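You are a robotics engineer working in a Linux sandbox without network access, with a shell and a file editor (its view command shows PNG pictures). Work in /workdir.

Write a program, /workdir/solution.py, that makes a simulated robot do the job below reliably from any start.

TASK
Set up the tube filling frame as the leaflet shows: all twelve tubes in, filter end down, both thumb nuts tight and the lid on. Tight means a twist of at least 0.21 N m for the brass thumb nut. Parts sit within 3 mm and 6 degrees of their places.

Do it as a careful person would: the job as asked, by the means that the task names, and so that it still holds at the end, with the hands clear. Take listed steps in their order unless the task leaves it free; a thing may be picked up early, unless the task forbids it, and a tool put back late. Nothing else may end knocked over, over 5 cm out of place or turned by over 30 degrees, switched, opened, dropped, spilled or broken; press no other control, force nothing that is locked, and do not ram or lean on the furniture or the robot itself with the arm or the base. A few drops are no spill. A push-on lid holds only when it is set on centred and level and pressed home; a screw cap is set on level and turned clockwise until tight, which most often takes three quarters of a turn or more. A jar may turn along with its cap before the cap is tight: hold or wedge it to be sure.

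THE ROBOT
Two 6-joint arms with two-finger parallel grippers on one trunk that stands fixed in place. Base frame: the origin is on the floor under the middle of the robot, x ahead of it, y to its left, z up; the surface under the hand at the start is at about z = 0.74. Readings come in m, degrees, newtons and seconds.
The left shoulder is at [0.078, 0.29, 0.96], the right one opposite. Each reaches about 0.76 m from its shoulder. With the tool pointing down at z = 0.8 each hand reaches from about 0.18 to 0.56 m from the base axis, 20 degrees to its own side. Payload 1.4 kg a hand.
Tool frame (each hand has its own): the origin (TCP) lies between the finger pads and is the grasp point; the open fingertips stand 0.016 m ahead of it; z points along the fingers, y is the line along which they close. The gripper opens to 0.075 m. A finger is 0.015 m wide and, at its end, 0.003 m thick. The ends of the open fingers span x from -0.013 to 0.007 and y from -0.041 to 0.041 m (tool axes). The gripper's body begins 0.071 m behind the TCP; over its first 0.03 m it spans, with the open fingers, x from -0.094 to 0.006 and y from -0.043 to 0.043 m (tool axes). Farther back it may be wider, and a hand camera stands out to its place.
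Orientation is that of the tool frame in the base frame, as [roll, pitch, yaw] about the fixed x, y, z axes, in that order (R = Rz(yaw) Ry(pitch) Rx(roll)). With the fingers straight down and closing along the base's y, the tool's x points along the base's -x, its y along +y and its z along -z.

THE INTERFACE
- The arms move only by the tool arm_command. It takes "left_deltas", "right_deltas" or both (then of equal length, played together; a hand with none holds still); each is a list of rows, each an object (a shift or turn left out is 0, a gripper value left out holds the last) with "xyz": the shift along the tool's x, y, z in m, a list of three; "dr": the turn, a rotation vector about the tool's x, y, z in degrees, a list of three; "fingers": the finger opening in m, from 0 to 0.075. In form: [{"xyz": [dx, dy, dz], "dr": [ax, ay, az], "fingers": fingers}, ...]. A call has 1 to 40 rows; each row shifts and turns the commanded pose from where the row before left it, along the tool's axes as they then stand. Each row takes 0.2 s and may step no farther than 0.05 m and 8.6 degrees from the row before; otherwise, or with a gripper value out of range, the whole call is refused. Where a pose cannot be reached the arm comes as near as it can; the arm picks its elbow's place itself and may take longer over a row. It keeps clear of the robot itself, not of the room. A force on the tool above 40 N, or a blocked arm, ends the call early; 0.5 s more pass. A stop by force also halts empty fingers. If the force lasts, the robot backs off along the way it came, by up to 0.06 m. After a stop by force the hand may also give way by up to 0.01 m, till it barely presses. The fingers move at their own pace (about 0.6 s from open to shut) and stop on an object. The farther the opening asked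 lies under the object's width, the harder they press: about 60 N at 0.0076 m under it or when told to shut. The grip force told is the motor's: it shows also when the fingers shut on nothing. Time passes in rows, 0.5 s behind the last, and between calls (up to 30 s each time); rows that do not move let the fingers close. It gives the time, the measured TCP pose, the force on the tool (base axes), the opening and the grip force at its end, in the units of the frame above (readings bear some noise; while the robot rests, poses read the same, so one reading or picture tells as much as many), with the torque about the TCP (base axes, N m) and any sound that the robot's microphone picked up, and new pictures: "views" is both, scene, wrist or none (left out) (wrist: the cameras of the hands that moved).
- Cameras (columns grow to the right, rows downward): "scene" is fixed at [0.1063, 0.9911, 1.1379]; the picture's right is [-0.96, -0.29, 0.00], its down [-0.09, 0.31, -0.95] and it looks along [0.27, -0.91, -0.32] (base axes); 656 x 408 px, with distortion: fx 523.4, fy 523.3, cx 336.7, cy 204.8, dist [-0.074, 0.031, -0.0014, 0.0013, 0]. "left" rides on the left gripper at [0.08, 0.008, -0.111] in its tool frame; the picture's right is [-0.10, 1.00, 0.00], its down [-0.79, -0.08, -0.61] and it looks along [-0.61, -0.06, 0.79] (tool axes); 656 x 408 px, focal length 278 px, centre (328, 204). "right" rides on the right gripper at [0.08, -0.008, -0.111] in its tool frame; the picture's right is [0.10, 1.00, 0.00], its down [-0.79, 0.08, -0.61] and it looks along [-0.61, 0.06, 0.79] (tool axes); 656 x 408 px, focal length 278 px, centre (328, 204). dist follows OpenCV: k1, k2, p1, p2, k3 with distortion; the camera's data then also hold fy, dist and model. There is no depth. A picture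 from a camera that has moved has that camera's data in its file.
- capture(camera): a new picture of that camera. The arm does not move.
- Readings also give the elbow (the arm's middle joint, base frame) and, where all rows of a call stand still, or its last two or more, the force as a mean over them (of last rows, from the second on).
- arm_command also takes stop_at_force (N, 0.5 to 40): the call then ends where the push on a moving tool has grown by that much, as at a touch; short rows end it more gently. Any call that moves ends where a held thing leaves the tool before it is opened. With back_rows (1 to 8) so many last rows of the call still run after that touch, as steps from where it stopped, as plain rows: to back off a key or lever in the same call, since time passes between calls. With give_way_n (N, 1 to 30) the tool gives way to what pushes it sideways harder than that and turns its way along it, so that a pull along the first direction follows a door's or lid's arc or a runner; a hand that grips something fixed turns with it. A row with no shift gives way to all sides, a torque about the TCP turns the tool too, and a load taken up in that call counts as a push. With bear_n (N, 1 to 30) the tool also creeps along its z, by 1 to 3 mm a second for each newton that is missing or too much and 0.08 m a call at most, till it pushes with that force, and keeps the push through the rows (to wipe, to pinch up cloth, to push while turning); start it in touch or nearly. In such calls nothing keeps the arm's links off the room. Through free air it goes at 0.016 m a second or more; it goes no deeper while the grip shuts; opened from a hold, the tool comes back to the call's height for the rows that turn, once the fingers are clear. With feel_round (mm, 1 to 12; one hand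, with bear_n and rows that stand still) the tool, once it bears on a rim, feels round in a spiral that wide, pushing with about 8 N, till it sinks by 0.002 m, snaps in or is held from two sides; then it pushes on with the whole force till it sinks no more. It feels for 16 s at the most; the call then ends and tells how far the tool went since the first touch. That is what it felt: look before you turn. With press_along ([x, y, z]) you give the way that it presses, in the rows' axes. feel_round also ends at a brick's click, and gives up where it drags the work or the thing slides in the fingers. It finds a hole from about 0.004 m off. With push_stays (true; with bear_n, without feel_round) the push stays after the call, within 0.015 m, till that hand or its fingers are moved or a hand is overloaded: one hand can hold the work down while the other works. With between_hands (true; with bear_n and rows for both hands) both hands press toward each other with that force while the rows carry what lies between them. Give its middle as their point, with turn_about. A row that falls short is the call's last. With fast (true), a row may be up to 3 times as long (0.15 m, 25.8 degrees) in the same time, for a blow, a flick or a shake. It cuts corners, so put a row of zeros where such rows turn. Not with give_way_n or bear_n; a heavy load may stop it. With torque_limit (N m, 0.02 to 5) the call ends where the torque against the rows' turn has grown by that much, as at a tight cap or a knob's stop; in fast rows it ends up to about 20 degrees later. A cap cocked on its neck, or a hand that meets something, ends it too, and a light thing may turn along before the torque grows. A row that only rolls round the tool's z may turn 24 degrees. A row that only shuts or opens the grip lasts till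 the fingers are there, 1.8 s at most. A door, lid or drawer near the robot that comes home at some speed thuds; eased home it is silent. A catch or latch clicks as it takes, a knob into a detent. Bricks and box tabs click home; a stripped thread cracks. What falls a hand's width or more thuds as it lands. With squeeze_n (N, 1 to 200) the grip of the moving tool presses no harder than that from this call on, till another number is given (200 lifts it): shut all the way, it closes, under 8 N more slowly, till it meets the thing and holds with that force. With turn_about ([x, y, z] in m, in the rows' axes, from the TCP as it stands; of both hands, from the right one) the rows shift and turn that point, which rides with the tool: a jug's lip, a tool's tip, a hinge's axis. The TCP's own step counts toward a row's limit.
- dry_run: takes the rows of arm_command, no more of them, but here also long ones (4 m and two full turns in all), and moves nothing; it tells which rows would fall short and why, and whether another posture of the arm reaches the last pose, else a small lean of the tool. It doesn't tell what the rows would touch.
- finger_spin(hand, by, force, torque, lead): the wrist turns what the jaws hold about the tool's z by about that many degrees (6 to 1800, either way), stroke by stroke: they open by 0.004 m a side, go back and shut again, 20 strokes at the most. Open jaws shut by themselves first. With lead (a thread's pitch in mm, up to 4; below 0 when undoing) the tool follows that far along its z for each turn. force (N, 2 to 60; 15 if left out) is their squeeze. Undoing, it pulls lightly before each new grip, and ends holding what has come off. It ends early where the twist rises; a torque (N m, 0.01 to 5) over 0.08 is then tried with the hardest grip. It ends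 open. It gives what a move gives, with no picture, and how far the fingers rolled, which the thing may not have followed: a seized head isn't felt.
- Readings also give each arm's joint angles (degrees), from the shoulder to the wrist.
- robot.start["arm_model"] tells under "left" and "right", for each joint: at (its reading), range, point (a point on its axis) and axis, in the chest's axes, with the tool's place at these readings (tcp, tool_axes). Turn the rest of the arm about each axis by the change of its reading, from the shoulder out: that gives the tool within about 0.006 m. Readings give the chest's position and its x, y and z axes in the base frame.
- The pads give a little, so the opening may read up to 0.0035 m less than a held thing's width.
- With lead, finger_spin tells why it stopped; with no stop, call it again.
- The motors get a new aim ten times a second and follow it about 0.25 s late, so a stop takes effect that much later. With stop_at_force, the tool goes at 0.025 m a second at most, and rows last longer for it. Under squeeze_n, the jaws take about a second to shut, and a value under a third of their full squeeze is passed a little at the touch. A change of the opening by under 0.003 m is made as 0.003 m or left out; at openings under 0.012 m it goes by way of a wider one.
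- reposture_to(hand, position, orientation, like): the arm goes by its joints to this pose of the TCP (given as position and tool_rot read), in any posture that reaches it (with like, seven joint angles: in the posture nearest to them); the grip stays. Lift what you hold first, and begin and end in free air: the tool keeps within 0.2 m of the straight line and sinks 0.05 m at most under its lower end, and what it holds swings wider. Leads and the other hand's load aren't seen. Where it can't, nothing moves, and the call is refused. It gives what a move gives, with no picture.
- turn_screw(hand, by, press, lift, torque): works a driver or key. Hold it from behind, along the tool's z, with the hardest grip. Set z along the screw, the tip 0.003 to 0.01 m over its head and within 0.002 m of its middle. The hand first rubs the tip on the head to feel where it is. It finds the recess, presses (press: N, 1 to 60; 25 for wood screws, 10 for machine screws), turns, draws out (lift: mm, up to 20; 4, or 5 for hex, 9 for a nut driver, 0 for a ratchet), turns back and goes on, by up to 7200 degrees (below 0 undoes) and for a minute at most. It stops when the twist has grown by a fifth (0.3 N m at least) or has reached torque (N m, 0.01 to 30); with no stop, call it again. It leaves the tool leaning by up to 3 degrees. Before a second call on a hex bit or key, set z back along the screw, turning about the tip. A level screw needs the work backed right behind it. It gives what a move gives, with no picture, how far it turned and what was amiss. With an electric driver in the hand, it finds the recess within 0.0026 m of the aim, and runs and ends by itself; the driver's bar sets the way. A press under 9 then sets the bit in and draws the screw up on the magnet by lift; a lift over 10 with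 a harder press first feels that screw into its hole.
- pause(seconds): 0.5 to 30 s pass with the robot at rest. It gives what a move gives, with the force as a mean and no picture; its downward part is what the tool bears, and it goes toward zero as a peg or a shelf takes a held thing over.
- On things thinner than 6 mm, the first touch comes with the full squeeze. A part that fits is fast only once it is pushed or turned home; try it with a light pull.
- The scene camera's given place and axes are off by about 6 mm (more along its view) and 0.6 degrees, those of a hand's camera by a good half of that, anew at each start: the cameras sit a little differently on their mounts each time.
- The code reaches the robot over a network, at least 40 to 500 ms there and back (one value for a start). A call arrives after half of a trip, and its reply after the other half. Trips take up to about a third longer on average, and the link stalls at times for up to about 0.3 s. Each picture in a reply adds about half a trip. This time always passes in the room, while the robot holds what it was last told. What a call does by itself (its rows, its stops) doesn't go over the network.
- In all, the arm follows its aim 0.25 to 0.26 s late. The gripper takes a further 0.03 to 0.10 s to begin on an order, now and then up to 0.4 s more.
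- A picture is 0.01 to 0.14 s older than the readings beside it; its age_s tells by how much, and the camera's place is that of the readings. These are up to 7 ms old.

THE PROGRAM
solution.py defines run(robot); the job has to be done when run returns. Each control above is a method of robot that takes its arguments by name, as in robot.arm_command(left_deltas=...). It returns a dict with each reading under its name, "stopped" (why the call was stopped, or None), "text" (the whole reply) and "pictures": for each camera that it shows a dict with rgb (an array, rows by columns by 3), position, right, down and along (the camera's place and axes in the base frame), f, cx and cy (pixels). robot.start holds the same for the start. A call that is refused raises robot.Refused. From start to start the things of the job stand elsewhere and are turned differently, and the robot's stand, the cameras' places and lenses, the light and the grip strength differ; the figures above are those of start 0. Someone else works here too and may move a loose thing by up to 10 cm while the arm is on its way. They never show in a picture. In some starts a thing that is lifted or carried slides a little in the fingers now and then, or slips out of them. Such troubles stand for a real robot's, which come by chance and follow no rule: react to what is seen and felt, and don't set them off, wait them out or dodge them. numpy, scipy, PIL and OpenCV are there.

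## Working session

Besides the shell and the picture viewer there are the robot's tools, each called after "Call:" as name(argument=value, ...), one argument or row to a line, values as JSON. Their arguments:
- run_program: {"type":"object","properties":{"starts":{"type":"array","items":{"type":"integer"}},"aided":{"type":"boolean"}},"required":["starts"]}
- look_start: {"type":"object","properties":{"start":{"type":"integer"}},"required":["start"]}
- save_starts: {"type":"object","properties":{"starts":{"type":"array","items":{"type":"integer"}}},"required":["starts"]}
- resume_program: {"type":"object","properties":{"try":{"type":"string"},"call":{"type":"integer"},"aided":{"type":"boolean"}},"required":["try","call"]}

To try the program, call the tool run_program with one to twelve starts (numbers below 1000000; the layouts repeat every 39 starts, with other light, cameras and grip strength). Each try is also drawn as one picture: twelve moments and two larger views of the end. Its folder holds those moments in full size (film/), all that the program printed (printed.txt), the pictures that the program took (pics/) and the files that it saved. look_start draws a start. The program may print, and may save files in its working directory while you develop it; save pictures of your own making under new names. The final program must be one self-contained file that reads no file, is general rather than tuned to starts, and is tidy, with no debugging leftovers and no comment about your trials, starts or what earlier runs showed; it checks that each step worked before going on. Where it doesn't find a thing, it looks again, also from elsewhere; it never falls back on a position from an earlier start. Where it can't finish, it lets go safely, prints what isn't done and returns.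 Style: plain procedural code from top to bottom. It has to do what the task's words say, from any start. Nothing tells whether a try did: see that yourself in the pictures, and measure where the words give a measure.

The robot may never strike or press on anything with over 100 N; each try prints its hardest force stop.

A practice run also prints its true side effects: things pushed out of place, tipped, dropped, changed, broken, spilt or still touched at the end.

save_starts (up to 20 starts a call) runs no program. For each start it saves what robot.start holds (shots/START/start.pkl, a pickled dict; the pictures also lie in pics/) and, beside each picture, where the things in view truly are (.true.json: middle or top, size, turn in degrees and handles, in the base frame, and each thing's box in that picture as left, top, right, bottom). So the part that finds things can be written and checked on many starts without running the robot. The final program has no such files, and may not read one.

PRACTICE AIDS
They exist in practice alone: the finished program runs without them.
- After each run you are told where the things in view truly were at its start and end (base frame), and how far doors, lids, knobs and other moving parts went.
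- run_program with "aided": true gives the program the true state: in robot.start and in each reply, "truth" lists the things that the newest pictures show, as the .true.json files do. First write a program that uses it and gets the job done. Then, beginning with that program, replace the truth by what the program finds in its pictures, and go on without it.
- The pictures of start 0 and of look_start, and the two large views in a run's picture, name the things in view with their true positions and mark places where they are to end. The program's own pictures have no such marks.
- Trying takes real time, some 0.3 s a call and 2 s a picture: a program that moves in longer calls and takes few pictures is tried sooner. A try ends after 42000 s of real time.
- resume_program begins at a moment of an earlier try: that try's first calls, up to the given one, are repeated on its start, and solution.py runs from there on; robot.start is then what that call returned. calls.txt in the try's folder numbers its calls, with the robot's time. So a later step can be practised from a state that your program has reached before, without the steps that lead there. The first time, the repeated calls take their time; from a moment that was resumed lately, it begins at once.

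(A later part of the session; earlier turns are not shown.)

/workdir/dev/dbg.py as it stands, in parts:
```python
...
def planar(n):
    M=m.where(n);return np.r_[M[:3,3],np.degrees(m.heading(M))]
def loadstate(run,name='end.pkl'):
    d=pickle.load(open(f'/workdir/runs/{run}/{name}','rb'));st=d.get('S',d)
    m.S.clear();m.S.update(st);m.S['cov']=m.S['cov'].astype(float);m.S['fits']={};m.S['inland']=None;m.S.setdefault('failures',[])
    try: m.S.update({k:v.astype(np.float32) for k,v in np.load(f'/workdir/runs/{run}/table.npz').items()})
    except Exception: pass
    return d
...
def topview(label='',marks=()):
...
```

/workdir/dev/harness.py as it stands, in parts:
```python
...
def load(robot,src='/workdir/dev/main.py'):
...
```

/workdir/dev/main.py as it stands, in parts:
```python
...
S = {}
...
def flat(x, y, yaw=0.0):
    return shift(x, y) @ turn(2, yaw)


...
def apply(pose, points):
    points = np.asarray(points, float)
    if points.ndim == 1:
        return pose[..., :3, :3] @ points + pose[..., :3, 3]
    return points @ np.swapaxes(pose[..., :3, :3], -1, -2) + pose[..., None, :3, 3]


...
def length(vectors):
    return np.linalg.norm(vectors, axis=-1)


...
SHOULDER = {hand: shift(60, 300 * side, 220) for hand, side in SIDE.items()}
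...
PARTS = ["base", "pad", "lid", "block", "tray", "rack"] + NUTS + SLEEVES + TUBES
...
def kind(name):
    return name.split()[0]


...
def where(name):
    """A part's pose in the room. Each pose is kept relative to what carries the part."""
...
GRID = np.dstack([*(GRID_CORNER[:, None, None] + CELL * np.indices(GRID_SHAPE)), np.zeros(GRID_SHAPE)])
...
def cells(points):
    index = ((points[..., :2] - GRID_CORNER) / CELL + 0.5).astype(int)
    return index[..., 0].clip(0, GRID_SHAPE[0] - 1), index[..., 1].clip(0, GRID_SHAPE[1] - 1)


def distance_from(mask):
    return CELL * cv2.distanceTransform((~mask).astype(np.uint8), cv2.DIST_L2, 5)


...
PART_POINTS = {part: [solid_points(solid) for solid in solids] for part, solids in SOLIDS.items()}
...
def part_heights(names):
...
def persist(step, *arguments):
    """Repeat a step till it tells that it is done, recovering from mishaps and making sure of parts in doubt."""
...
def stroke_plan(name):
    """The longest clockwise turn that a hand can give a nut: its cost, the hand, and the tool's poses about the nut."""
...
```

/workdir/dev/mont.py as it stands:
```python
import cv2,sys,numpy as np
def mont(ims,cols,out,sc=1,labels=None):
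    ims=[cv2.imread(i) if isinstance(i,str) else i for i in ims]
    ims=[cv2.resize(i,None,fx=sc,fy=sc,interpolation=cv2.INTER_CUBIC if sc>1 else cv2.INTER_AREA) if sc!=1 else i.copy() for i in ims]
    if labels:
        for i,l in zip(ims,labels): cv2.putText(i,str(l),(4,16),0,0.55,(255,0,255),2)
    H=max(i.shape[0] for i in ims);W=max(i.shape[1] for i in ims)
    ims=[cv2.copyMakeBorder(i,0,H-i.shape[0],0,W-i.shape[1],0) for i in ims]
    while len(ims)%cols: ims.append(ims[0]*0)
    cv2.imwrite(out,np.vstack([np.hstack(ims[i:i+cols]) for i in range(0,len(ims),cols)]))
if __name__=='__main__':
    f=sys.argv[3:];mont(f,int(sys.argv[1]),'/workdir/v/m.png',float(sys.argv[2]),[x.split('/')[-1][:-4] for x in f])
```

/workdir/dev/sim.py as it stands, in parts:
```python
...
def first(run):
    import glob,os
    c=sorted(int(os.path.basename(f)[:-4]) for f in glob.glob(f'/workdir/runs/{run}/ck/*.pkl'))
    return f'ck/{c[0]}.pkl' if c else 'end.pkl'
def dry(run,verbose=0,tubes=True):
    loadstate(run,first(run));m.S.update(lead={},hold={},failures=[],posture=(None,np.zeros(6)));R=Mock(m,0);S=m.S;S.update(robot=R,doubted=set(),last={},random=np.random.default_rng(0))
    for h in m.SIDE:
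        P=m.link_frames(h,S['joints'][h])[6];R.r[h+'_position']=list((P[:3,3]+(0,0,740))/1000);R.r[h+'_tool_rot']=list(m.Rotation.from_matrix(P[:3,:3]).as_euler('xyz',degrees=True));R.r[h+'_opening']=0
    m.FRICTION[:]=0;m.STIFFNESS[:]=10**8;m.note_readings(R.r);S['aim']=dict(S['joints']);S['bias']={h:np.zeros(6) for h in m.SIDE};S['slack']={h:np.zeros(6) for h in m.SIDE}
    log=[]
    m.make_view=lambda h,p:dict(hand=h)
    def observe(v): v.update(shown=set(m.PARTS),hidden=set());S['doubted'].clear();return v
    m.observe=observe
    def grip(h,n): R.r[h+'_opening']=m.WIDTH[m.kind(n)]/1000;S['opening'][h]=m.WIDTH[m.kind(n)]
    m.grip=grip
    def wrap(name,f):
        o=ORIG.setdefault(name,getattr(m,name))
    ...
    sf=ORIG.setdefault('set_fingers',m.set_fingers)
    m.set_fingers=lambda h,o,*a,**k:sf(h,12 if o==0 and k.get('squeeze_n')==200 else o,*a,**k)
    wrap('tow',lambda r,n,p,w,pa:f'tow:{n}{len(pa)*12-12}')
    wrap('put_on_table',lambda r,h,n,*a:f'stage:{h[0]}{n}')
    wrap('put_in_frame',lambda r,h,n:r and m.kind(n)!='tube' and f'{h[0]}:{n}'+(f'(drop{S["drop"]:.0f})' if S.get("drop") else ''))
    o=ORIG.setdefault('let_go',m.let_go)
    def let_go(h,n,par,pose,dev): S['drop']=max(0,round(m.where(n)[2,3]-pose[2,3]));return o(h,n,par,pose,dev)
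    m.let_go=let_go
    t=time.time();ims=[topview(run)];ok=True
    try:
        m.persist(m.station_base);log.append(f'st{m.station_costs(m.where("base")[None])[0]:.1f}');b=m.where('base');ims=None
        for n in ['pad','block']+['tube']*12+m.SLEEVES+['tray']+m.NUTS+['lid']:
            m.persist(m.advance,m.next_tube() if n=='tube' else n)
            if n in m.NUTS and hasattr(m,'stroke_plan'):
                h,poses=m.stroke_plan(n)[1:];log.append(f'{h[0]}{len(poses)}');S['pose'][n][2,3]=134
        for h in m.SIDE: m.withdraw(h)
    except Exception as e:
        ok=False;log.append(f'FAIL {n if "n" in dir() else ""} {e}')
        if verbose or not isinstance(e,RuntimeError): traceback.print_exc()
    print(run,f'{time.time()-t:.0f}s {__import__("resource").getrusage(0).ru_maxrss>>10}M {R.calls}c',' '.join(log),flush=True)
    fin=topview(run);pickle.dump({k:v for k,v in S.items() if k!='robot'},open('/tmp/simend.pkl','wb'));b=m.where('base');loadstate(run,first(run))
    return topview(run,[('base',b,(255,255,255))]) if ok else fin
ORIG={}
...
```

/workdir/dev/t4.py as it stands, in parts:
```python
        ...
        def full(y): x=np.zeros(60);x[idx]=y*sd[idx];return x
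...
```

```bash
cd /workdir/dev; python3 - <<'EOF'
s=open('sim.py').read()
s=s.replace("def dry(run,verbose=0,tubes=True):\n    loadstate(run,first(run));","def dry(run,verbose=0,mutate=None):\n    loadstate(run,first(run));label=mutate() if mutate else run;")
s=s.replace("R.r[h+'_opening']=0\n","R.r[h+'_opening']=0;R.r[h+'_torque']=[0,0,.5]\n")
s=s.replace("def grip(h,n):","def grip(h,n,f=0):")
s=s.replace("""            if n in m.NUTS and hasattr(m,'stroke_plan'):
                h,poses=m.stroke_plan(n)[1:];log.append(f'{h[0]}{len(poses)}');S['pose'][n][2,3]=134
""","""            for k in m.NUTS if n=='nut 2' else ():
                h,poses=m.stroke_plan(k)[1:];log.append(h and f'{h[0]}{len(poses)}');m.persist(m.tighten,k)
""")
s=s.replace("    log=[]\n","    log=[];m.print=lambda *a:log.append('RETRY('+str(a[1])+')')\n")
s=s.replace("ims=[topview(run)]","ims=[topview(label)]").replace("print(run,f'{time","print(label,f'{time").replace("' '.join(log)","' '.join(map(str,log))").replace("fin=topview(run)","fin=topview(label)")
s=s.replace("b=m.where('base');loadstate(run,first(run))\n    return topview(run,","b=m.where('base');loadstate(run,first(run));mutate and mutate()\n    return topview(label,")
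open('sim.py','w').write(s)
EOF
cat > sim2.py <<'EOF'
"""kinematic dry runs on mixed layouts: sim2.py SEED.. or sim2.py A-B"""
import sys,glob,os,sim
from dbg import *
def pool():
    if os.path.exists('/workdir/dev/pool.pkl'): return pickle.load(open('/workdir/dev/pool.pkl','rb'))
    P={}
    for r in sorted(glob.glob('/workdir/runs/040*')+glob.glob('/workdir/runs/037*')):
        r=os.path.basename(r);loadstate(r,sim.first(r));near=m.GRID[:,425,0][m.S['inland'][:,425]>0].min()
        P[r]=(near,{n:planar(n)[[0,1,3]]-(near,0,0) for n in m.PARTS[:10]})
    pickle.dump(P,open('/workdir/dev/pool.pkl','wb'));return P
P=pool();RUNS=sorted(P)
def mutate(seed):
    rng=np.random.default_rng(seed);host=RUNS[seed%len(RUNS)];near,own=P[host]
    while 1:
        placed=[]
        for n in ['rack','block','pad','base','tray','lid']+m.NUTS+m.SLEEVES:
            d=m.distance_from(m.part_heights(placed)>0) if placed else np.full(m.GRID_SHAPE,99.)
            for k in range(300):
                x,y,a=(own if n in('rack','block','pad') else P[RUNS[rng.integers(len(RUNS))]][1])[n]+(near,0,0)+rng.normal(size=3)*(20,25,10)
                m.S['pose'][n]=m.flat(x,y,a*m.DEG);c=m.cells(m.apply(m.where(n),m.PART_POINTS[m.kind(n)][0]))
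                r=min(m.length((m.where(n)-m.SHOULDER[h])[:2,3]) for h in m.SIDE)
                if d[c].min()>21 and m.S['inland'][c].min()>12 and r<dict(rack=470,base=610,block=600,pad=730,tray=750,lid=620).get(n,725): break
            else: break
            placed.append(n)
        else: return f'{seed}:{host[-3:]}'
if __name__=='__main__':
    a=sys.argv[1:];seeds=range(*map(int,a[0].split('-'))) if '-' in a[0] else list(map(int,a));ims=[]
    for s in seeds:
        im=sim.dry(RUNS[s%len(RUNS)],len(seeds)==1,lambda:mutate(s))
        if len(seeds)<7: ims.append(im)
    if ims: mont(ims,2,'/workdir/v/m.png')
EOF
time python3 sim2.py 0 1 2 3
```

```text
0:199 20s 275M 445c tow:base168 tow:base96 st4.0 tow:pad240 tow:pad168 l:pad(drop59) l:block(drop5) r:sleeve 1 r:sleeve 2 tow:tray216 r:tray r:nut 1 r:nut 2 r40 l40 r:lid
1:207 25s 287M 461c stage:rlid stage:rsleeve 1 tow:base168 tow:base168 st6.1 tow:pad216 tow:pad72 l:pad(drop23) l:block(drop17) r:sleeve 1 r:sleeve 2 tow:tray144 r:tray r:nut 1 r:nut 2 r40 l40 r:lid
2:215 19s 287M 436c stage:rlid tow:base168 tow:base192 st4.9 tow:pad192 l:pad(drop16) l:block(drop16) r:sleeve 1 r:sleeve 2 tow:tray144 r:tray r:nut 1 r:nut 2 r40 l40 r:lid
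3:217 26s 292M 457c stage:rlid stage:lsleeve 1 tow:base216 tow:base120 st7.2 stage:lblock tow:pad216 l:pad(drop28) l:block(drop16) l:sleeve 1 r:sleeve 2 tow:tray168 r:tray r:nut 1 r:nut 2 r40 l40 r:lid
real	1m31.027s
user	1m29.781s
sys	0m1.356s
```

```bash
cd /workdir/dev; nohup nice python3 sim2.py 4-170 > sim2_a.txt 2>&1 &
sleep 6; cat /workdir/solution.py
```

```text
import sys;sys.path.insert(0,'/workdir/dev')
import harness
def run(robot): harness.job(robot,audit=True)
```

Call:
run_program(
  starts=[214,216,218,219,222,223,225,227,229,233,215,231],
  aided=true,
)

```text
start 214: the program ran to its end; ended at 2130 s after 765 calls; force stops 0; side effects: none; picture: runs/041_start214/film.png
truly, at the start (base frame, m): filling frame base middle [0.495, 0.028, 0.816], turned 47.0 degrees; red rubber pad middle [0.634, 0.331, 0.744], turned -104.0 degrees; white tube block middle [0.503, 0.334, 0.755], turned -98.0 degrees; cork-tipped tube middle [0.417, 0.357, 0.796], turned -91.0 degrees; cork-tipped tube middle [0.416, 0.325, 0.796], turned -91.0 degrees; cork-tipped tube middle [0.416, 0.293, 0.796], turned -91.0 degrees; cork-tipped tube middle [0.415, 0.261, 0.796], turned -91.0 degrees; cork-tipped tube middle [0.415, 0.229, 0.796], turned -91.0 degrees; cork-tipped tube middle [0.415, 0.197, 0.796], turned -91.0 degrees; cork-tipped tube middle [0.381, 0.358, 0.796], turned -91.0 degrees; cork-tipped tube middle [0.38, 0.326, 0.796], turned -91.0 degrees; cork-tipped tube middle [0.38, 0.294, 0.796], turned -91.0 degrees; cork-tipped tube middle [0.379, 0.262, 0.796], turned -91.0 degrees; cork-tipped tube middle [0.379, 0.23, 0.796], turned -91.0 degrees; cork-tipped tube middle [0.379, 0.198, 0.796], turned -91.0 degrees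; black sleeve middle [0.614, -0.172, 0.775], turned 111.0 degrees
truly, at the end (base frame, m): filling frame base middle [0.402, 0.005, 0.816], turned 31.0 degrees; red rubber pad middle [0.402, 0.005, 0.76], turned -149.0 degrees; white tube block middle [0.402, 0.005, 0.779], turned 31.0 degrees; cork-tipped tube middle [0.383, 0.009, 0.814], turned -134.0 degrees; cork-tipped tube middle [0.349, -0.044, 0.814], turned -90.0 degrees; cork-tipped tube middle [0.431, 0.038, 0.814], turned -134.0 degrees; cork-tipped tube middle [0.406, 0.024, 0.814], turned -134.0 degrees; cork-tipped tube middle [0.359, -0.005, 0.814], turned -119.0 degrees; cork-tipped tube middle [0.335, -0.02, 0.814], turned -133.0 degrees; cork-tipped tube middle [0.397, -0.014, 0.814], turned -134.0 degrees; cork-tipped tube middle [0.421, -0.001, 0.814], turned -74.0 degrees; cork-tipped tube middle [0.469, 0.029, 0.814], turned -119.0 degrees; cork-tipped tube middle [0.445, 0.014, 0.814], turned -160.0 degrees; cork-tipped tube middle [0.455, 0.052, 0.814], turned -134.0 degrees; cork-tipped tube middle [0.373, -0.029, 0.814], turned -73.0 degrees; black sleeve middle [0.306, -0.053, 0.829], turned 136.0 degrees
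done to ['lid'] 765 calls 2130 s 73 cpu 0 retries 355 MB

start 216: the program ran to its end; ended at 1928 s after 794 calls; force stops 1, the hardest at 40 N; side effects: none; picture: runs/041_start216/film.png
truly, at the start (base frame, m): filling frame base middle [0.511, 0.142, 0.816], turned 157.0 degrees; red rubber pad middle [0.615, 0.406, 0.744], turned -85.0 degrees; white tube block middle [0.452, 0.441, 0.755], turned -80.0 degrees; cork-tipped tube middle [0.332, 0.419, 0.796], turned -97.0 degrees; cork-tipped tube middle [0.327, 0.388, 0.796], turned -97.0 degrees; cork-tipped tube middle [0.323, 0.356, 0.796], turned -97.0 degrees; cork-tipped tube middle [0.319, 0.324, 0.796], turned -97.0 degrees; cork-tipped tube middle [0.315, 0.292, 0.796], turned -97.0 degrees; cork-tipped tube middle [0.311, 0.261, 0.796], turned -97.0 degrees; cork-tipped tube middle [0.296, 0.424, 0.796], turned -97.0 degrees; cork-tipped tube middle [0.292, 0.392, 0.796], turned -97.0 degrees; cork-tipped tube middle [0.288, 0.36, 0.796], turned -97.0 degrees; cork-tipped tube middle [0.284, 0.329, 0.796], turned -97.0 degrees; cork-tipped tube middle [0.279, 0.297, 0.796], turned -97.0 degrees; cork-tipped tube middle [0.275, 0.265, 0.796], turned -97.0 degrees; black sleeve middle [0.302, -0.04, 0.775], turned 45.0 degrees
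truly, at the end (base frame, m): filling frame base middle [0.381, 0.063, 0.816], turned -170.0 degrees; red rubber pad middle [0.381, 0.063, 0.76], turned 10.0 degrees; white tube block middle [0.381, 0.062, 0.779], turned -170.0 degrees; cork-tipped tube middle [0.309, 0.064, 0.814], turned 160.0 degrees; cork-tipped tube middle [0.337, 0.069, 0.814], turned -156.0 degrees; cork-tipped tube middle [0.314, 0.037, 0.814], turned -95.0 degrees; cork-tipped tube middle [0.342, 0.042, 0.814], turned -98.0 degrees; cork-tipped tube middle [0.392, 0.078, 0.814], turned -140.0 degrees; cork-tipped tube middle [0.369, 0.046, 0.814], turned -96.0 degrees; cork-tipped tube middle [0.365, 0.074, 0.814], turned -170.0 degrees; cork-tipped tube middle [0.397, 0.051, 0.814], turned -110.0 degrees; cork-tipped tube middle [0.42, 0.083, 0.814], turned -110.0 degrees; cork-tipped tube middle [0.425, 0.055, 0.814], turned -96.0 degrees; cork-tipped tube middle [0.448, 0.087, 0.814], turned -81.0 degrees; cork-tipped tube middle [0.452, 0.06, 0.814], turned -50.0 degrees; black sleeve middle [0.27, 0.043, 0.829], turned 40.0 degrees
done to ['lid'] 794 calls 1928 s 78 cpu 4 retries 375 MB

start 218: the program ran to its end; ended at 1762 s after 746 calls; force stops 0; side effects: none; picture: runs/041_start218/film.png
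truly, at the start (base frame, m): filling frame base middle [0.364, -0.036, 0.816], turned 172.0 degrees; red rubber pad middle [0.584, 0.262, 0.744], turned 90.0 degrees; white tube block middle [0.456, 0.254, 0.755], turned -96.0 degrees; cork-tipped tube middle [0.325, 0.27, 0.796], turned -89.0 degrees; cork-tipped tube middle [0.326, 0.238, 0.796], turned -89.0 degrees; cork-tipped tube middle [0.327, 0.206, 0.796], turned -89.0 degrees; cork-tipped tube middle [0.327, 0.174, 0.796], turned -89.0 degrees; cork-tipped tube middle [0.328, 0.142, 0.796], turned -89.0 degrees; cork-tipped tube middle [0.328, 0.11, 0.796], turned -89.0 degrees; cork-tipped tube middle [0.289, 0.27, 0.796], turned -89.0 degrees; cork-tipped tube middle [0.29, 0.238, 0.796], turned -89.0 degrees; cork-tipped tube middle [0.291, 0.206, 0.796], turned -89.0 degrees; cork-tipped tube middle [0.291, 0.174, 0.796], turned -89.0 degrees; cork-tipped tube middle [0.292, 0.142, 0.796], turned -89.0 degrees; cork-tipped tube middle [0.292, 0.11, 0.796], turned -89.0 degrees; black sleeve middle [0.365, -0.305, 0.775], turned 100.0 degrees
truly, at the end (base frame, m): filling frame base middle [0.364, -0.036, 0.816], turned 172.0 degrees; red rubber pad middle [0.364, -0.036, 0.76], turned 172.0 degrees; white tube block middle [0.364, -0.037, 0.779], turned 172.0 degrees; cork-tipped tube middle [0.376, -0.053, 0.814], turned -113.0 degrees; cork-tipped tube middle [0.38, -0.025, 0.814], turned -83.0 degrees; cork-tipped tube middle [0.352, -0.021, 0.814], turned -113.0 degrees; cork-tipped tube middle [0.321, -0.045, 0.814], turned -98.0 degrees; cork-tipped tube middle [0.324, -0.017, 0.814], turned -95.0 degrees; cork-tipped tube middle [0.296, -0.014, 0.814], turned -98.0 degrees; cork-tipped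 tube middle [0.431, -0.06, 0.814], turned -52.0 degrees; cork-tipped tube middle [0.436, -0.032, 0.814], turned -129.0 degrees; cork-tipped tube middle [0.404, -0.056, 0.814], turned -113.0 degrees; cork-tipped tube middle [0.407, -0.028, 0.814], turned -101.0 degrees; cork-tipped tube middle [0.348, -0.049, 0.814], turned -133.0 degrees; cork-tipped tube middle [0.293, -0.041, 0.814], turned -49.0 degrees; black sleeve middle [0.253, -0.022, 0.829], turned 143.0 degrees
done to ['lid'] 746 calls 1762 s 70 cpu 1 retries 301 MB

start 219: the program ran to its end; ended at 1730 s after 786 calls; force stops 0; side effects: none; picture: runs/041_start219/film.png
truly, at the start (base frame, m): filling frame base middle [0.546, 0.114, 0.816], turned -71.0 degrees; red rubber pad middle [0.642, 0.476, 0.744], turned -96.0 degrees; white tube block middle [0.475, 0.494, 0.755], turned 105.0 degrees; cork-tipped tube middle [0.3, 0.39, 0.796], turned -77.0 degrees; cork-tipped tube middle [0.308, 0.359, 0.796], turned -77.0 degrees; cork-tipped tube middle [0.315, 0.328, 0.796], turned -77.0 degrees; cork-tipped tube middle [0.322, 0.297, 0.796], turned -77.0 degrees; cork-tipped tube middle [0.329, 0.266, 0.796], turned -77.0 degrees; cork-tipped tube middle [0.336, 0.234, 0.796], turned -77.0 degrees; cork-tipped tube middle [0.265, 0.382, 0.796], turned -77.0 degrees; cork-tipped tube middle [0.273, 0.351, 0.796], turned -77.0 degrees; cork-tipped tube middle [0.28, 0.32, 0.796], turned -77.0 degrees; cork-tipped tube middle [0.287, 0.289, 0.796], turned -77.0 degrees; cork-tipped tube middle [0.294, 0.257, 0.796], turned -77.0 degrees; cork-tipped tube middle [0.301, 0.226, 0.796], turned -77.0 degrees; black sleeve middle [0.389, 0.007, 0.775], turned 174.0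 degrees
truly, at the end (base frame, m): filling frame base middle [0.414, 0.103, 0.816], turned -126.0 degrees; red rubber pad middle [0.414, 0.104, 0.76], turned -126.0 degrees; white tube block middle [0.415, 0.103, 0.779], turned -126.0 degrees; cork-tipped tube middle [0.411, 0.123, 0.814], turned -111.0 degrees; cork-tipped tube middle [0.444, 0.168, 0.814], turned -126.0 degrees; cork-tipped tube middle [0.427, 0.146, 0.814], turned -111.0 degrees; cork-tipped tube middle [0.395, 0.1, 0.814], turned -126.0 degrees; cork-tipped tube middle [0.362, 0.055, 0.814], turned -111.0 degrees; cork-tipped tube middle [0.378, 0.078, 0.814], turned -96.0 degrees; cork-tipped tube middle [0.434, 0.107, 0.814], turned -170.0 degrees; cork-tipped tube middle [0.467, 0.152, 0.814], turned -36.0 degrees; cork-tipped tube middle [0.45, 0.129, 0.814], turned -126.0 degrees; cork-tipped tube middle [0.417, 0.084, 0.814], turned -126.0 degrees; cork-tipped tube middle [0.385, 0.038, 0.814], turned -127.0 degrees; cork-tipped tube middle [0.401, 0.061, 0.814], turned 159.0 degrees; black sleeve middle [0.48, 0.194, 0.829], turned 171.0 degrees
done to ['lid'] 786 calls 1730 s 78 cpu 1 retries 356 MB

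start 222: the program ran to its end; ended at 1789 s after 819 calls; force stops 0; side effects: none; picture: runs/041_start222/film.png
truly, at the start (base frame, m): filling frame base middle [0.526, 0.074, 0.816], turned -10.0 degrees; red rubber pad middle [0.674, 0.4, 0.744], turned 77.0 degrees; white tube block middle [0.56, 0.398, 0.755], turned -94.0 degrees; cork-tipped tube middle [0.449, 0.431, 0.796], turned -81.0 degrees; cork-tipped tube middle [0.454, 0.4, 0.796], turned -81.0 degrees; cork-tipped tube middle [0.459, 0.368, 0.796], turned -81.0 degrees; cork-tipped tube middle [0.464, 0.337, 0.796], turned -81.0 degrees; cork-tipped tube middle [0.469, 0.305, 0.796], turned -81.0 degrees; cork-tipped tube middle [0.474, 0.273, 0.796], turned -81.0 degrees; cork-tipped tube middle [0.414, 0.426, 0.796], turned -81.0 degrees; cork-tipped tube middle [0.419, 0.394, 0.796], turned -81.0 degrees; cork-tipped tube middle [0.424, 0.363, 0.796], turned -81.0 degrees; cork-tipped tube middle [0.429, 0.331, 0.796], turned -81.0 degrees; cork-tipped tube middle [0.434, 0.299, 0.796], turned -81.0 degrees; cork-tipped tube middle [0.439, 0.268, 0.796], turned -81.0 degrees; black sleeve middle [0.439, 0.189, 0.775], turned -9.0 degrees
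truly, at the end (base frame, m): filling frame base middle [0.448, 0.079, 0.816], turned 41.0 degrees; red rubber pad middle [0.449, 0.079, 0.76], turned 41.0 degrees; white tube block middle [0.449, 0.078, 0.779], turned -139.0 degrees; cork-tipped tube middle [0.408, 0.061, 0.814], turned -139.0 degrees; cork-tipped tube middle [0.45, 0.098, 0.814], turned -138.0 degrees; cork-tipped tube middle [0.426, 0.04, 0.814], turned -124.0 degrees; cork-tipped tube middle [0.405, 0.022, 0.814], turned -64.0 degrees; cork-tipped tube middle [0.429, 0.08, 0.814], turned -139.0 degrees; cork-tipped tube middle [0.387, 0.043, 0.814], turned -124.0 degrees; cork-tipped tube middle [0.447, 0.059, 0.814], turned -66.0 degrees; cork-tipped tube middle [0.468, 0.077, 0.814], turned -67.0 degrees; cork-tipped tube middle [0.51, 0.114, 0.814], turned -109.0 degrees; cork-tipped tube middle [0.489, 0.096, 0.814], turned -64.0 degrees; cork-tipped tube middle [0.492, 0.135, 0.814], turned -139.0 degrees; cork-tipped tube middle [0.471, 0.117, 0.814], turned -125.0 degrees; black sleeve middle [0.364, 0.005, 0.829], turned -75.0 degrees
done to ['lid'] 819 calls 1789 s 81 cpu 1 retries 391 MB

start 223: the program ran to its end; ended at 1833 s after 869 calls; force stops 0; side effects: none; picture: runs/041_start223/film.png
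truly, at the start (base frame, m): filling frame base middle [0.486, -0.056, 0.816], turned -75.0 degrees; red rubber pad middle [0.666, 0.265, 0.744], turned 92.0 degrees; white tube block middle [0.503, 0.279, 0.755], turned -101.0 degrees; cork-tipped tube middle [0.379, 0.295, 0.796], turned -93.0 degrees; cork-tipped tube middle [0.378, 0.263, 0.796], turned -93.0 degrees; cork-tipped tube middle [0.376, 0.231, 0.796], turned -93.0 degrees; cork-tipped tube middle [0.374, 0.199, 0.796], turned -93.0 degrees; cork-tipped tube middle [0.373, 0.167, 0.796], turned -93.0 degrees; cork-tipped tube middle [0.371, 0.135, 0.796], turned -93.0 degrees; cork-tipped tube middle [0.343, 0.297, 0.796], turned -93.0 degrees; cork-tipped tube middle [0.342, 0.265, 0.796], turned -93.0 degrees; cork-tipped tube middle [0.34, 0.233, 0.796], turned -93.0 degrees; cork-tipped tube middle [0.338, 0.201, 0.796], turned -93.0 degrees; cork-tipped tube middle [0.337, 0.169, 0.796], turned -93.0 degrees; cork-tipped tube middle [0.335, 0.137, 0.796], turned -93.0 degrees; black sleeve middle [0.619, -0.032, 0.775], turned -44.0 degrees
truly, at the end (base frame, m): filling frame base middle [0.387, -0.044, 0.816], turned -125.0 degrees; red rubber pad middle [0.387, -0.044, 0.76], turned -125.0 degrees; white tube block middle [0.387, -0.044, 0.779], turned -125.0 degrees; cork-tipped tube middle [0.423, -0.018, 0.814], turned -126.0 degrees; cork-tipped tube middle [0.439, 0.005, 0.814], turned -126.0 degrees; cork-tipped tube middle [0.368, -0.047, 0.814], turned -126.0 degrees; cork-tipped tube middle [0.384, -0.024, 0.814], turned -110.0 degrees; cork-tipped tube middle [0.4, -0.001, 0.814], turned -126.0 degrees; cork-tipped tube middle [0.416, 0.022, 0.814], turned -95.0 degrees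; cork-tipped tube middle [0.358, -0.109, 0.814], turned -151.0 degrees; cork-tipped tube middle [0.375, -0.086, 0.814], turned -141.0 degrees; cork-tipped tube middle [0.39, -0.063, 0.814], turned -126.0 degrees; cork-tipped tube middle [0.407, -0.04, 0.814], turned -149.0 degrees; cork-tipped tube middle [0.335, -0.093, 0.814], turned -140.0 degrees; cork-tipped tube middle [0.351, -0.07, 0.814], turned -126.0 degrees; black sleeve middle [0.451, 0.048, 0.829], turned -32.0 degrees
done to ['lid'] 869 calls 1833 s 84 cpu 2 retries 357 MB

start 225: the program ran to its end; ended at 1771 s after 752 calls; force stops 0; side effects: none; picture: runs/041_start225/film.png
truly, at the start (base frame, m): filling frame base middle [0.512, -0.001, 0.816], turned -100.0 degrees; red rubber pad middle [0.658, 0.271, 0.744], turned 78.0 degrees; white tube block middle [0.517, 0.344, 0.755], turned -103.0 degrees; cork-tipped tube middle [0.364, 0.344, 0.796], turned -80.0 degrees; cork-tipped tube middle [0.37, 0.313, 0.796], turned -80.0 degrees; cork-tipped tube middle [0.375, 0.281, 0.796], turned -80.0 degrees; cork-tipped tube middle [0.381, 0.25, 0.796], turned -80.0 degrees; cork-tipped tube middle [0.387, 0.218, 0.796], turned -80.0 degrees; cork-tipped tube middle [0.393, 0.187, 0.796], turned -80.0 degrees; cork-tipped tube middle [0.328, 0.338, 0.796], turned -80.0 degrees; cork-tipped tube middle [0.334, 0.306, 0.796], turned -80.0 degrees; cork-tipped tube middle [0.34, 0.275, 0.796], turned -80.0 degrees; cork-tipped tube middle [0.346, 0.243, 0.796], turned -80.0 degrees; cork-tipped tube middle [0.352, 0.212, 0.796], turned -80.0 degrees; cork-tipped tube middle [0.357, 0.18, 0.796], turned -80.0 degrees; black sleeve middle [0.354, 0.01, 0.775],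 turned 116.0 degrees
truly, at the end (base frame, m): filling frame base middle [0.426, 0.052, 0.816], turned -146.0 degrees; red rubber pad middle [0.425, 0.052, 0.76], turned 34.0 degrees; white tube block middle [0.426, 0.052, 0.779], turned 34.0 degrees; cork-tipped tube middle [0.453, 0.087, 0.814], turned -130.0 degrees; cork-tipped tube middle [0.399, 0.017, 0.814], turned -131.0 degrees; cork-tipped tube middle [0.429, 0.072, 0.814], turned -131.0 degrees; cork-tipped tube middle [0.406, 0.055, 0.814], turned -146.0 degrees; cork-tipped tube middle [0.383, 0.04, 0.814], turned -115.0 degrees; cork-tipped tube middle [0.359, 0.024, 0.814], turned -116.0 degrees; cork-tipped tube middle [0.492, 0.079, 0.814], turned -116.0 degrees; cork-tipped tube middle [0.468, 0.064, 0.814], turned -56.0 degrees; cork-tipped tube middle [0.475, 0.103, 0.814], turned -146.0 degrees; cork-tipped tube middle [0.445, 0.048, 0.814], turned -120.0 degrees; cork-tipped tube middle [0.422, 0.032, 0.814], turned -71.0 degrees; cork-tipped tube middle [0.376, 0.001, 0.814], turned -56.0 degrees; black sleeve middle [0.333, -0.011, 0.829], turned 112.0 degrees
done to ['lid'] 752 calls 1770 s 79 cpu 0 retries 390 MB

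start 227: the program ran to its end; ended at 1980 s after 817 calls; force stops 0; side effects: none; picture: runs/041_start227/film.png
truly, at the start (base frame, m): filling frame base middle [0.575, 0.021, 0.816], turned -90.0 degrees; red rubber pad middle [0.717, 0.248, 0.744], turned -88.0 degrees; white tube block middle [0.568, 0.338, 0.755], turned -100.0 degrees; cork-tipped tube middle [0.409, 0.338, 0.796], turned -86.0 degrees; cork-tipped tube middle [0.412, 0.306, 0.796], turned -86.0 degrees; cork-tipped tube middle [0.414, 0.274, 0.796], turned -86.0 degrees; cork-tipped tube middle [0.416, 0.242, 0.796], turned -86.0 degrees; cork-tipped tube middle [0.418, 0.21, 0.796], turned -86.0 degrees; cork-tipped tube middle [0.421, 0.178, 0.796], turned -86.0 degrees; cork-tipped tube middle [0.373, 0.335, 0.796], turned -86.0 degrees; cork-tipped tube middle [0.376, 0.303, 0.796], turned -86.0 degrees; cork-tipped tube middle [0.378, 0.271, 0.796], turned -86.0 degrees; cork-tipped tube middle [0.38, 0.239, 0.796], turned -86.0 degrees; cork-tipped tube middle [0.382, 0.207, 0.796], turned -86.0 degrees; cork-tipped tube middle [0.385, 0.175, 0.796], turned -86.0 degrees; black sleeve middle [0.59, -0.28, 0.775], turned 81.0 degrees
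truly, at the end (base frame, m): filling frame base middle [0.377, -0.048, 0.816], turned -96.0 degrees; red rubber pad middle [0.377, -0.048, 0.76], turned 84.0 degrees; white tube block middle [0.377, -0.048, 0.779], turned 84.0 degrees; cork-tipped tube middle [0.395, -0.008, 0.814], turned -171.0 degrees; cork-tipped tube middle [0.361, -0.06, 0.814], turned -96.0 degrees; cork-tipped tube middle [0.364, -0.032, 0.814], turned -111.0 degrees; cork-tipped tube middle [0.398, 0.02, 0.814], turned -170.0 degrees; cork-tipped tube middle [0.367, -0.005, 0.814], turned -111.0 degrees; cork-tipped tube middle [0.37, 0.023, 0.814], turned -96.0 degrees; cork-tipped tube middle [0.383, -0.119, 0.814], turned -138.0 degrees; cork-tipped tube middle [0.355, -0.116, 0.814], turned -96.0 degrees; cork-tipped tube middle [0.386, -0.091, 0.814], turned 174.0 degrees; cork-tipped tube middle [0.389, -0.063, 0.814], turned -171.0 degrees; cork-tipped tube middle [0.358, -0.088, 0.814], turned -112.0 degrees; cork-tipped tube middle [0.392, -0.035, 0.814], turned 174.0 degrees; black sleeve middle [0.365, -0.159, 0.829], turned 115.0 degrees
done to ['lid'] 817 calls 1980 s 79 cpu 0 retries 395 MB

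start 229: the program ran to its end; ended at 1007 s after 436 calls; force stops 0; side effects: none; picture: runs/041_start229/film.png
truly, at the start (base frame, m): filling frame base middle [0.511, 0.193, 0.816], turned 26.0 degrees; red rubber pad middle [0.621, 0.476, 0.744], turned 87.0 degrees; white tube block middle [0.504, 0.463, 0.755], turned -103.0 degrees; cork-tipped tube middle [0.367, 0.517, 0.796], turned -93.0 degrees; cork-tipped tube middle [0.365, 0.485, 0.796], turned -93.0 degrees; cork-tipped tube middle [0.364, 0.453, 0.796], turned -93.0 degrees; cork-tipped tube middle [0.362, 0.421, 0.796], turned -93.0 degrees; cork-tipped tube middle [0.36, 0.389, 0.796], turned -93.0 degrees; cork-tipped tube middle [0.359, 0.357, 0.796], turned -93.0 degrees; cork-tipped tube middle [0.331, 0.519, 0.796], turned -93.0 degrees; cork-tipped tube middle [0.329, 0.487, 0.796], turned -93.0 degrees; cork-tipped tube middle [0.328, 0.455, 0.796], turned -93.0 degrees; cork-tipped tube middle [0.326, 0.423, 0.796], turned -93.0 degrees; cork-tipped tube middle [0.324, 0.391, 0.796], turned -93.0 degrees; cork-tipped tube middle [0.323, 0.359, 0.796], turned -93.0 degrees; black sleeve middle [0.341, 0.267, 0.775], turned 36.0 degrees
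truly, at the end (base frame, m): filling frame base middle [0.401, 0.118, 0.816], turned 42.0 degrees; red rubber pad middle [0.401, 0.118, 0.76], turned -138.0 degrees; white tube block middle [0.401, 0.118, 0.779], turned -138.0 degrees; cork-tipped tube middle [0.339, 0.081, 0.814], turned 177.0 degrees; cork-tipped tube middle [0.36, 0.1, 0.814], turned -123.0 degrees; cork-tipped tube middle [0.402, 0.138, 0.814], turned -138.0 degrees; cork-tipped tube middle [0.379, 0.079, 0.814], turned 146.0 degrees; cork-tipped tube middle [0.423, 0.156, 0.814], turned -124.0 degrees; cork-tipped tube middle [0.443, 0.175, 0.814], turned -138.0 degrees; cork-tipped tube middle [0.381, 0.119, 0.814], turned -138.0 degrees; cork-tipped tube middle [0.358, 0.061, 0.814], turned -153.0 degrees; cork-tipped tube middle [0.4, 0.098, 0.814], turned -63.0 degrees; cork-tipped tube middle [0.421, 0.117, 0.814], turned -63.0 degrees; cork-tipped tube middle [0.441, 0.135, 0.814], turned -138.0 degrees; cork-tipped tube middle [0.462, 0.154, 0.814], turned -118.0 degrees; black sleeve middle [0.317, 0.043, 0.829], turned 8.0 degrees
FAILED the sleeve is out of reach
done to ['sleeve 1'] 436 calls 1007 s 60 cpu 6 retries 357 MB

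start 233: the program ran to its end; ended at 2333 s after 876 calls; force stops 0; side effects: none; picture: runs/041_start233/film.png
truly, at the start (base frame, m): filling frame base middle [0.564, -0.078, 0.816], turned 73.0 degrees; red rubber pad middle [0.71, 0.293, 0.744], turned -113.0 degrees; white tube block middle [0.533, 0.35, 0.755], turned -92.0 degrees; cork-tipped tube middle [0.418, 0.204, 0.796], turned -85.0 degrees; cork-tipped tube middle [0.421, 0.173, 0.796], turned -85.0 degrees; cork-tipped tube middle [0.424, 0.141, 0.796], turned -85.0 degrees; cork-tipped tube middle [0.427, 0.109, 0.796], turned -85.0 degrees; cork-tipped tube middle [0.43, 0.077, 0.796], turned -85.0 degrees; cork-tipped tube middle [0.433, 0.045, 0.796], turned -85.0 degrees; cork-tipped tube middle [0.383, 0.201, 0.796], turned -85.0 degrees; cork-tipped tube middle [0.386, 0.169, 0.796], turned -85.0 degrees; cork-tipped tube middle [0.389, 0.137, 0.796], turned -85.0 degrees; cork-tipped tube middle [0.392, 0.105, 0.796], turned -85.0 degrees; cork-tipped tube middle [0.395, 0.074, 0.796], turned -85.0 degrees; cork-tipped tube middle [0.398, 0.042, 0.796], turned -85.0 degrees; black sleeve middle [0.38, -0.06, 0.775], turned 42.0 degrees
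truly, at the end (base frame, m): filling frame base middle [0.377, 0.412, 0.816], turned 109.0 degrees; red rubber pad middle [0.377, 0.413, 0.76], turned -71.0 degrees; white tube block middle [0.377, 0.412, 0.779], turned -71.0 degrees; cork-tipped tube middle [0.376, 0.456, 0.814], turned -72.0 degrees; cork-tipped tube middle [0.385, 0.43, 0.814], turned 34.0 degrees; cork-tipped tube middle [0.341, 0.474, 0.814], turned -71.0 degrees; cork-tipped tube middle [0.35, 0.448, 0.814], turned -54.0 degrees; cork-tipped tube middle [0.359, 0.421, 0.814], turned -11.0 degrees; cork-tipped tube middle [0.413, 0.351, 0.814], turned -1.0 degrees; cork-tipped tube middle [0.367, 0.483, 0.814], turned -57.0 degrees; cork-tipped tube middle [0.404, 0.377, 0.814], turned -11.0 degrees; cork-tipped tube middle [0.394, 0.404, 0.814], turned -71.0 degrees; cork-tipped tube middle [0.386, 0.341, 0.814], turned -74.0 degrees; cork-tipped tube middle [0.377, 0.368, 0.814], turned 4.0 degrees; cork-tipped tube middle [0.368, 0.395, 0.814], turned -11.0 degrees; black sleeve middle [0.341, 0.518, 0.829], turned 127.0 degrees
done to ['lid'] 876 calls 2333 s 99 cpu 1 retries 394 MB

start 215: the program ran to its end; ended at 1595 s after 718 calls; force stops 0; side effects: none; picture: runs/041_start215/film.png
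truly, at the start (base frame, m): filling frame base middle [0.613, 0.108, 0.816], turned -174.0 degrees; red rubber pad middle [0.657, 0.412, 0.744], turned 106.0 degrees; white tube block middle [0.547, 0.213, 0.755], turned 179.0 degrees; cork-tipped tube middle [0.464, 0.492, 0.796], turned -76.0 degrees; cork-tipped tube middle [0.472, 0.461, 0.796], turned -76.0 degrees; cork-tipped tube middle [0.48, 0.43, 0.796], turned -76.0 degrees; cork-tipped tube middle [0.488, 0.399, 0.796], turned -76.0 degrees; cork-tipped tube middle [0.496, 0.368, 0.796], turned -76.0 degrees; cork-tipped tube middle [0.504, 0.337, 0.796], turned -76.0 degrees; cork-tipped tube middle [0.429, 0.484, 0.796], turned -76.0 degrees; cork-tipped tube middle [0.437, 0.453, 0.796], turned -76.0 degrees; cork-tipped tube middle [0.445, 0.422, 0.796], turned -76.0 degrees; cork-tipped tube middle [0.453, 0.391, 0.796], turned -76.0 degrees; cork-tipped tube middle [0.461, 0.36, 0.796], turned -76.0 degrees; cork-tipped tube middle [0.469, 0.329, 0.796], turned -76.0 degrees; black sleeve middle [0.419, 0.071, 0.775], turned -29.0 degrees
truly, at the end (base frame, m): filling frame base middle [0.447, 0.058, 0.816], turned -111.0 degrees; red rubber pad middle [0.447, 0.058, 0.76], turned 69.0 degrees; white tube block middle [0.447, 0.058, 0.779], turned 69.0 degrees; cork-tipped tube middle [0.458, 0.129, 0.814], turned -126.0 degrees; cork-tipped tube middle [0.439, 0.076, 0.814], turned 174.0 degrees; cork-tipped tube middle [0.419, 0.024, 0.814], turned -140.0 degrees; cork-tipped tube middle [0.485, 0.118, 0.814], turned -111.0 degrees; cork-tipped tube middle [0.429, 0.05, 0.814], turned -126.0 degrees; cork-tipped tube middle [0.449, 0.102, 0.814], turned -96.0 degrees; cork-tipped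 tube middle [0.409, -0.002, 0.814], turned -126.0 degrees; cork-tipped tube middle [0.465, 0.066, 0.814], turned -67.0 degrees; cork-tipped tube middle [0.445, 0.014, 0.814], turned -126.0 degrees; cork-tipped tube middle [0.435, -0.012, 0.814], turned -126.0 degrees; cork-tipped tube middle [0.455, 0.04, 0.814], turned -126.0 degrees; cork-tipped tube middle [0.474, 0.093, 0.814], turned -111.0 degrees; black sleeve middle [0.486, 0.163, 0.829], turned -19.0 degrees
FAILED the nut is nowhere to be seen
done to ['tray'] 718 calls 1595 s 106 cpu 10 retries 373 MB

start 231: the program ran to its end; ended at 1892 s after 879 calls; force stops 0; side effects: none; picture: runs/041_start231/film.png
truly, at the start (base frame, m): filling frame base middle [0.551, -0.001, 0.816], turned -72.0 degrees; red rubber pad middle [0.776, 0.224, 0.744], turned -112.0 degrees; white tube block middle [0.641, 0.343, 0.755], turned -84.0 degrees; cork-tipped tube middle [0.525, 0.344, 0.796], turned -98.0 degrees; cork-tipped tube middle [0.52, 0.313, 0.796], turned -98.0 degrees; cork-tipped tube middle [0.516, 0.281, 0.796], turned -98.0 degrees; cork-tipped tube middle [0.511, 0.249, 0.796], turned -98.0 degrees; cork-tipped tube middle [0.507, 0.217, 0.796], turned -98.0 degrees; cork-tipped tube middle [0.503, 0.186, 0.796], turned -98.0 degrees; cork-tipped tube middle [0.489, 0.349, 0.796], turned -98.0 degrees; cork-tipped tube middle [0.485, 0.318, 0.796], turned -98.0 degrees; cork-tipped tube middle [0.48, 0.286, 0.796], turned -98.0 degrees; cork-tipped tube middle [0.476, 0.254, 0.796], turned -98.0 degrees; cork-tipped tube middle [0.471, 0.222, 0.796], turned -98.0 degrees; cork-tipped tube middle [0.467, 0.191, 0.796], turned -98.0 degrees; black sleeve middle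 [0.442, -0.036, 0.775], turned 52.0 degrees
truly, at the end (base frame, m): filling frame base middle [0.456, -0.009, 0.816], turned -94.0 degrees; red rubber pad middle [0.456, -0.009, 0.76], turned -94.0 degrees; white tube block middle [0.456, -0.009, 0.779], turned -94.0 degrees; cork-tipped tube middle [0.448, 0.062, 0.814], turned -110.0 degrees; cork-tipped tube middle [0.445, 0.034, 0.814], turned -94.0 degrees; cork-tipped tube middle [0.443, 0.006, 0.814], turned -95.0 degrees; cork-tipped tube middle [0.441, -0.022, 0.814], turned -111.0 degrees; cork-tipped tube middle [0.473, 0.032, 0.814], turned -134.0 degrees; cork-tipped tube middle [0.476, 0.06, 0.814], turned -154.0 degrees; cork-tipped tube middle [0.471, 0.004, 0.814], turned 175.0 degrees; cork-tipped tube middle [0.439, -0.05, 0.814], turned -94.0 degrees; cork-tipped tube middle [0.437, -0.078, 0.814], turned -138.0 degrees; cork-tipped tube middle [0.464, -0.08, 0.814], turned -138.0 degrees; black sleeve middle [0.465, 0.102, 0.829], turned 51.0 degrees; black sleeve middle [0.447, -0.121, 0.829], turned -41.0 degrees; funnel tray middle [0.456, -0.009, 0.877], turned 86.0 degrees
done to ['lid'] 879 calls 1892 s 91 cpu 0 retries 393 MB
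```

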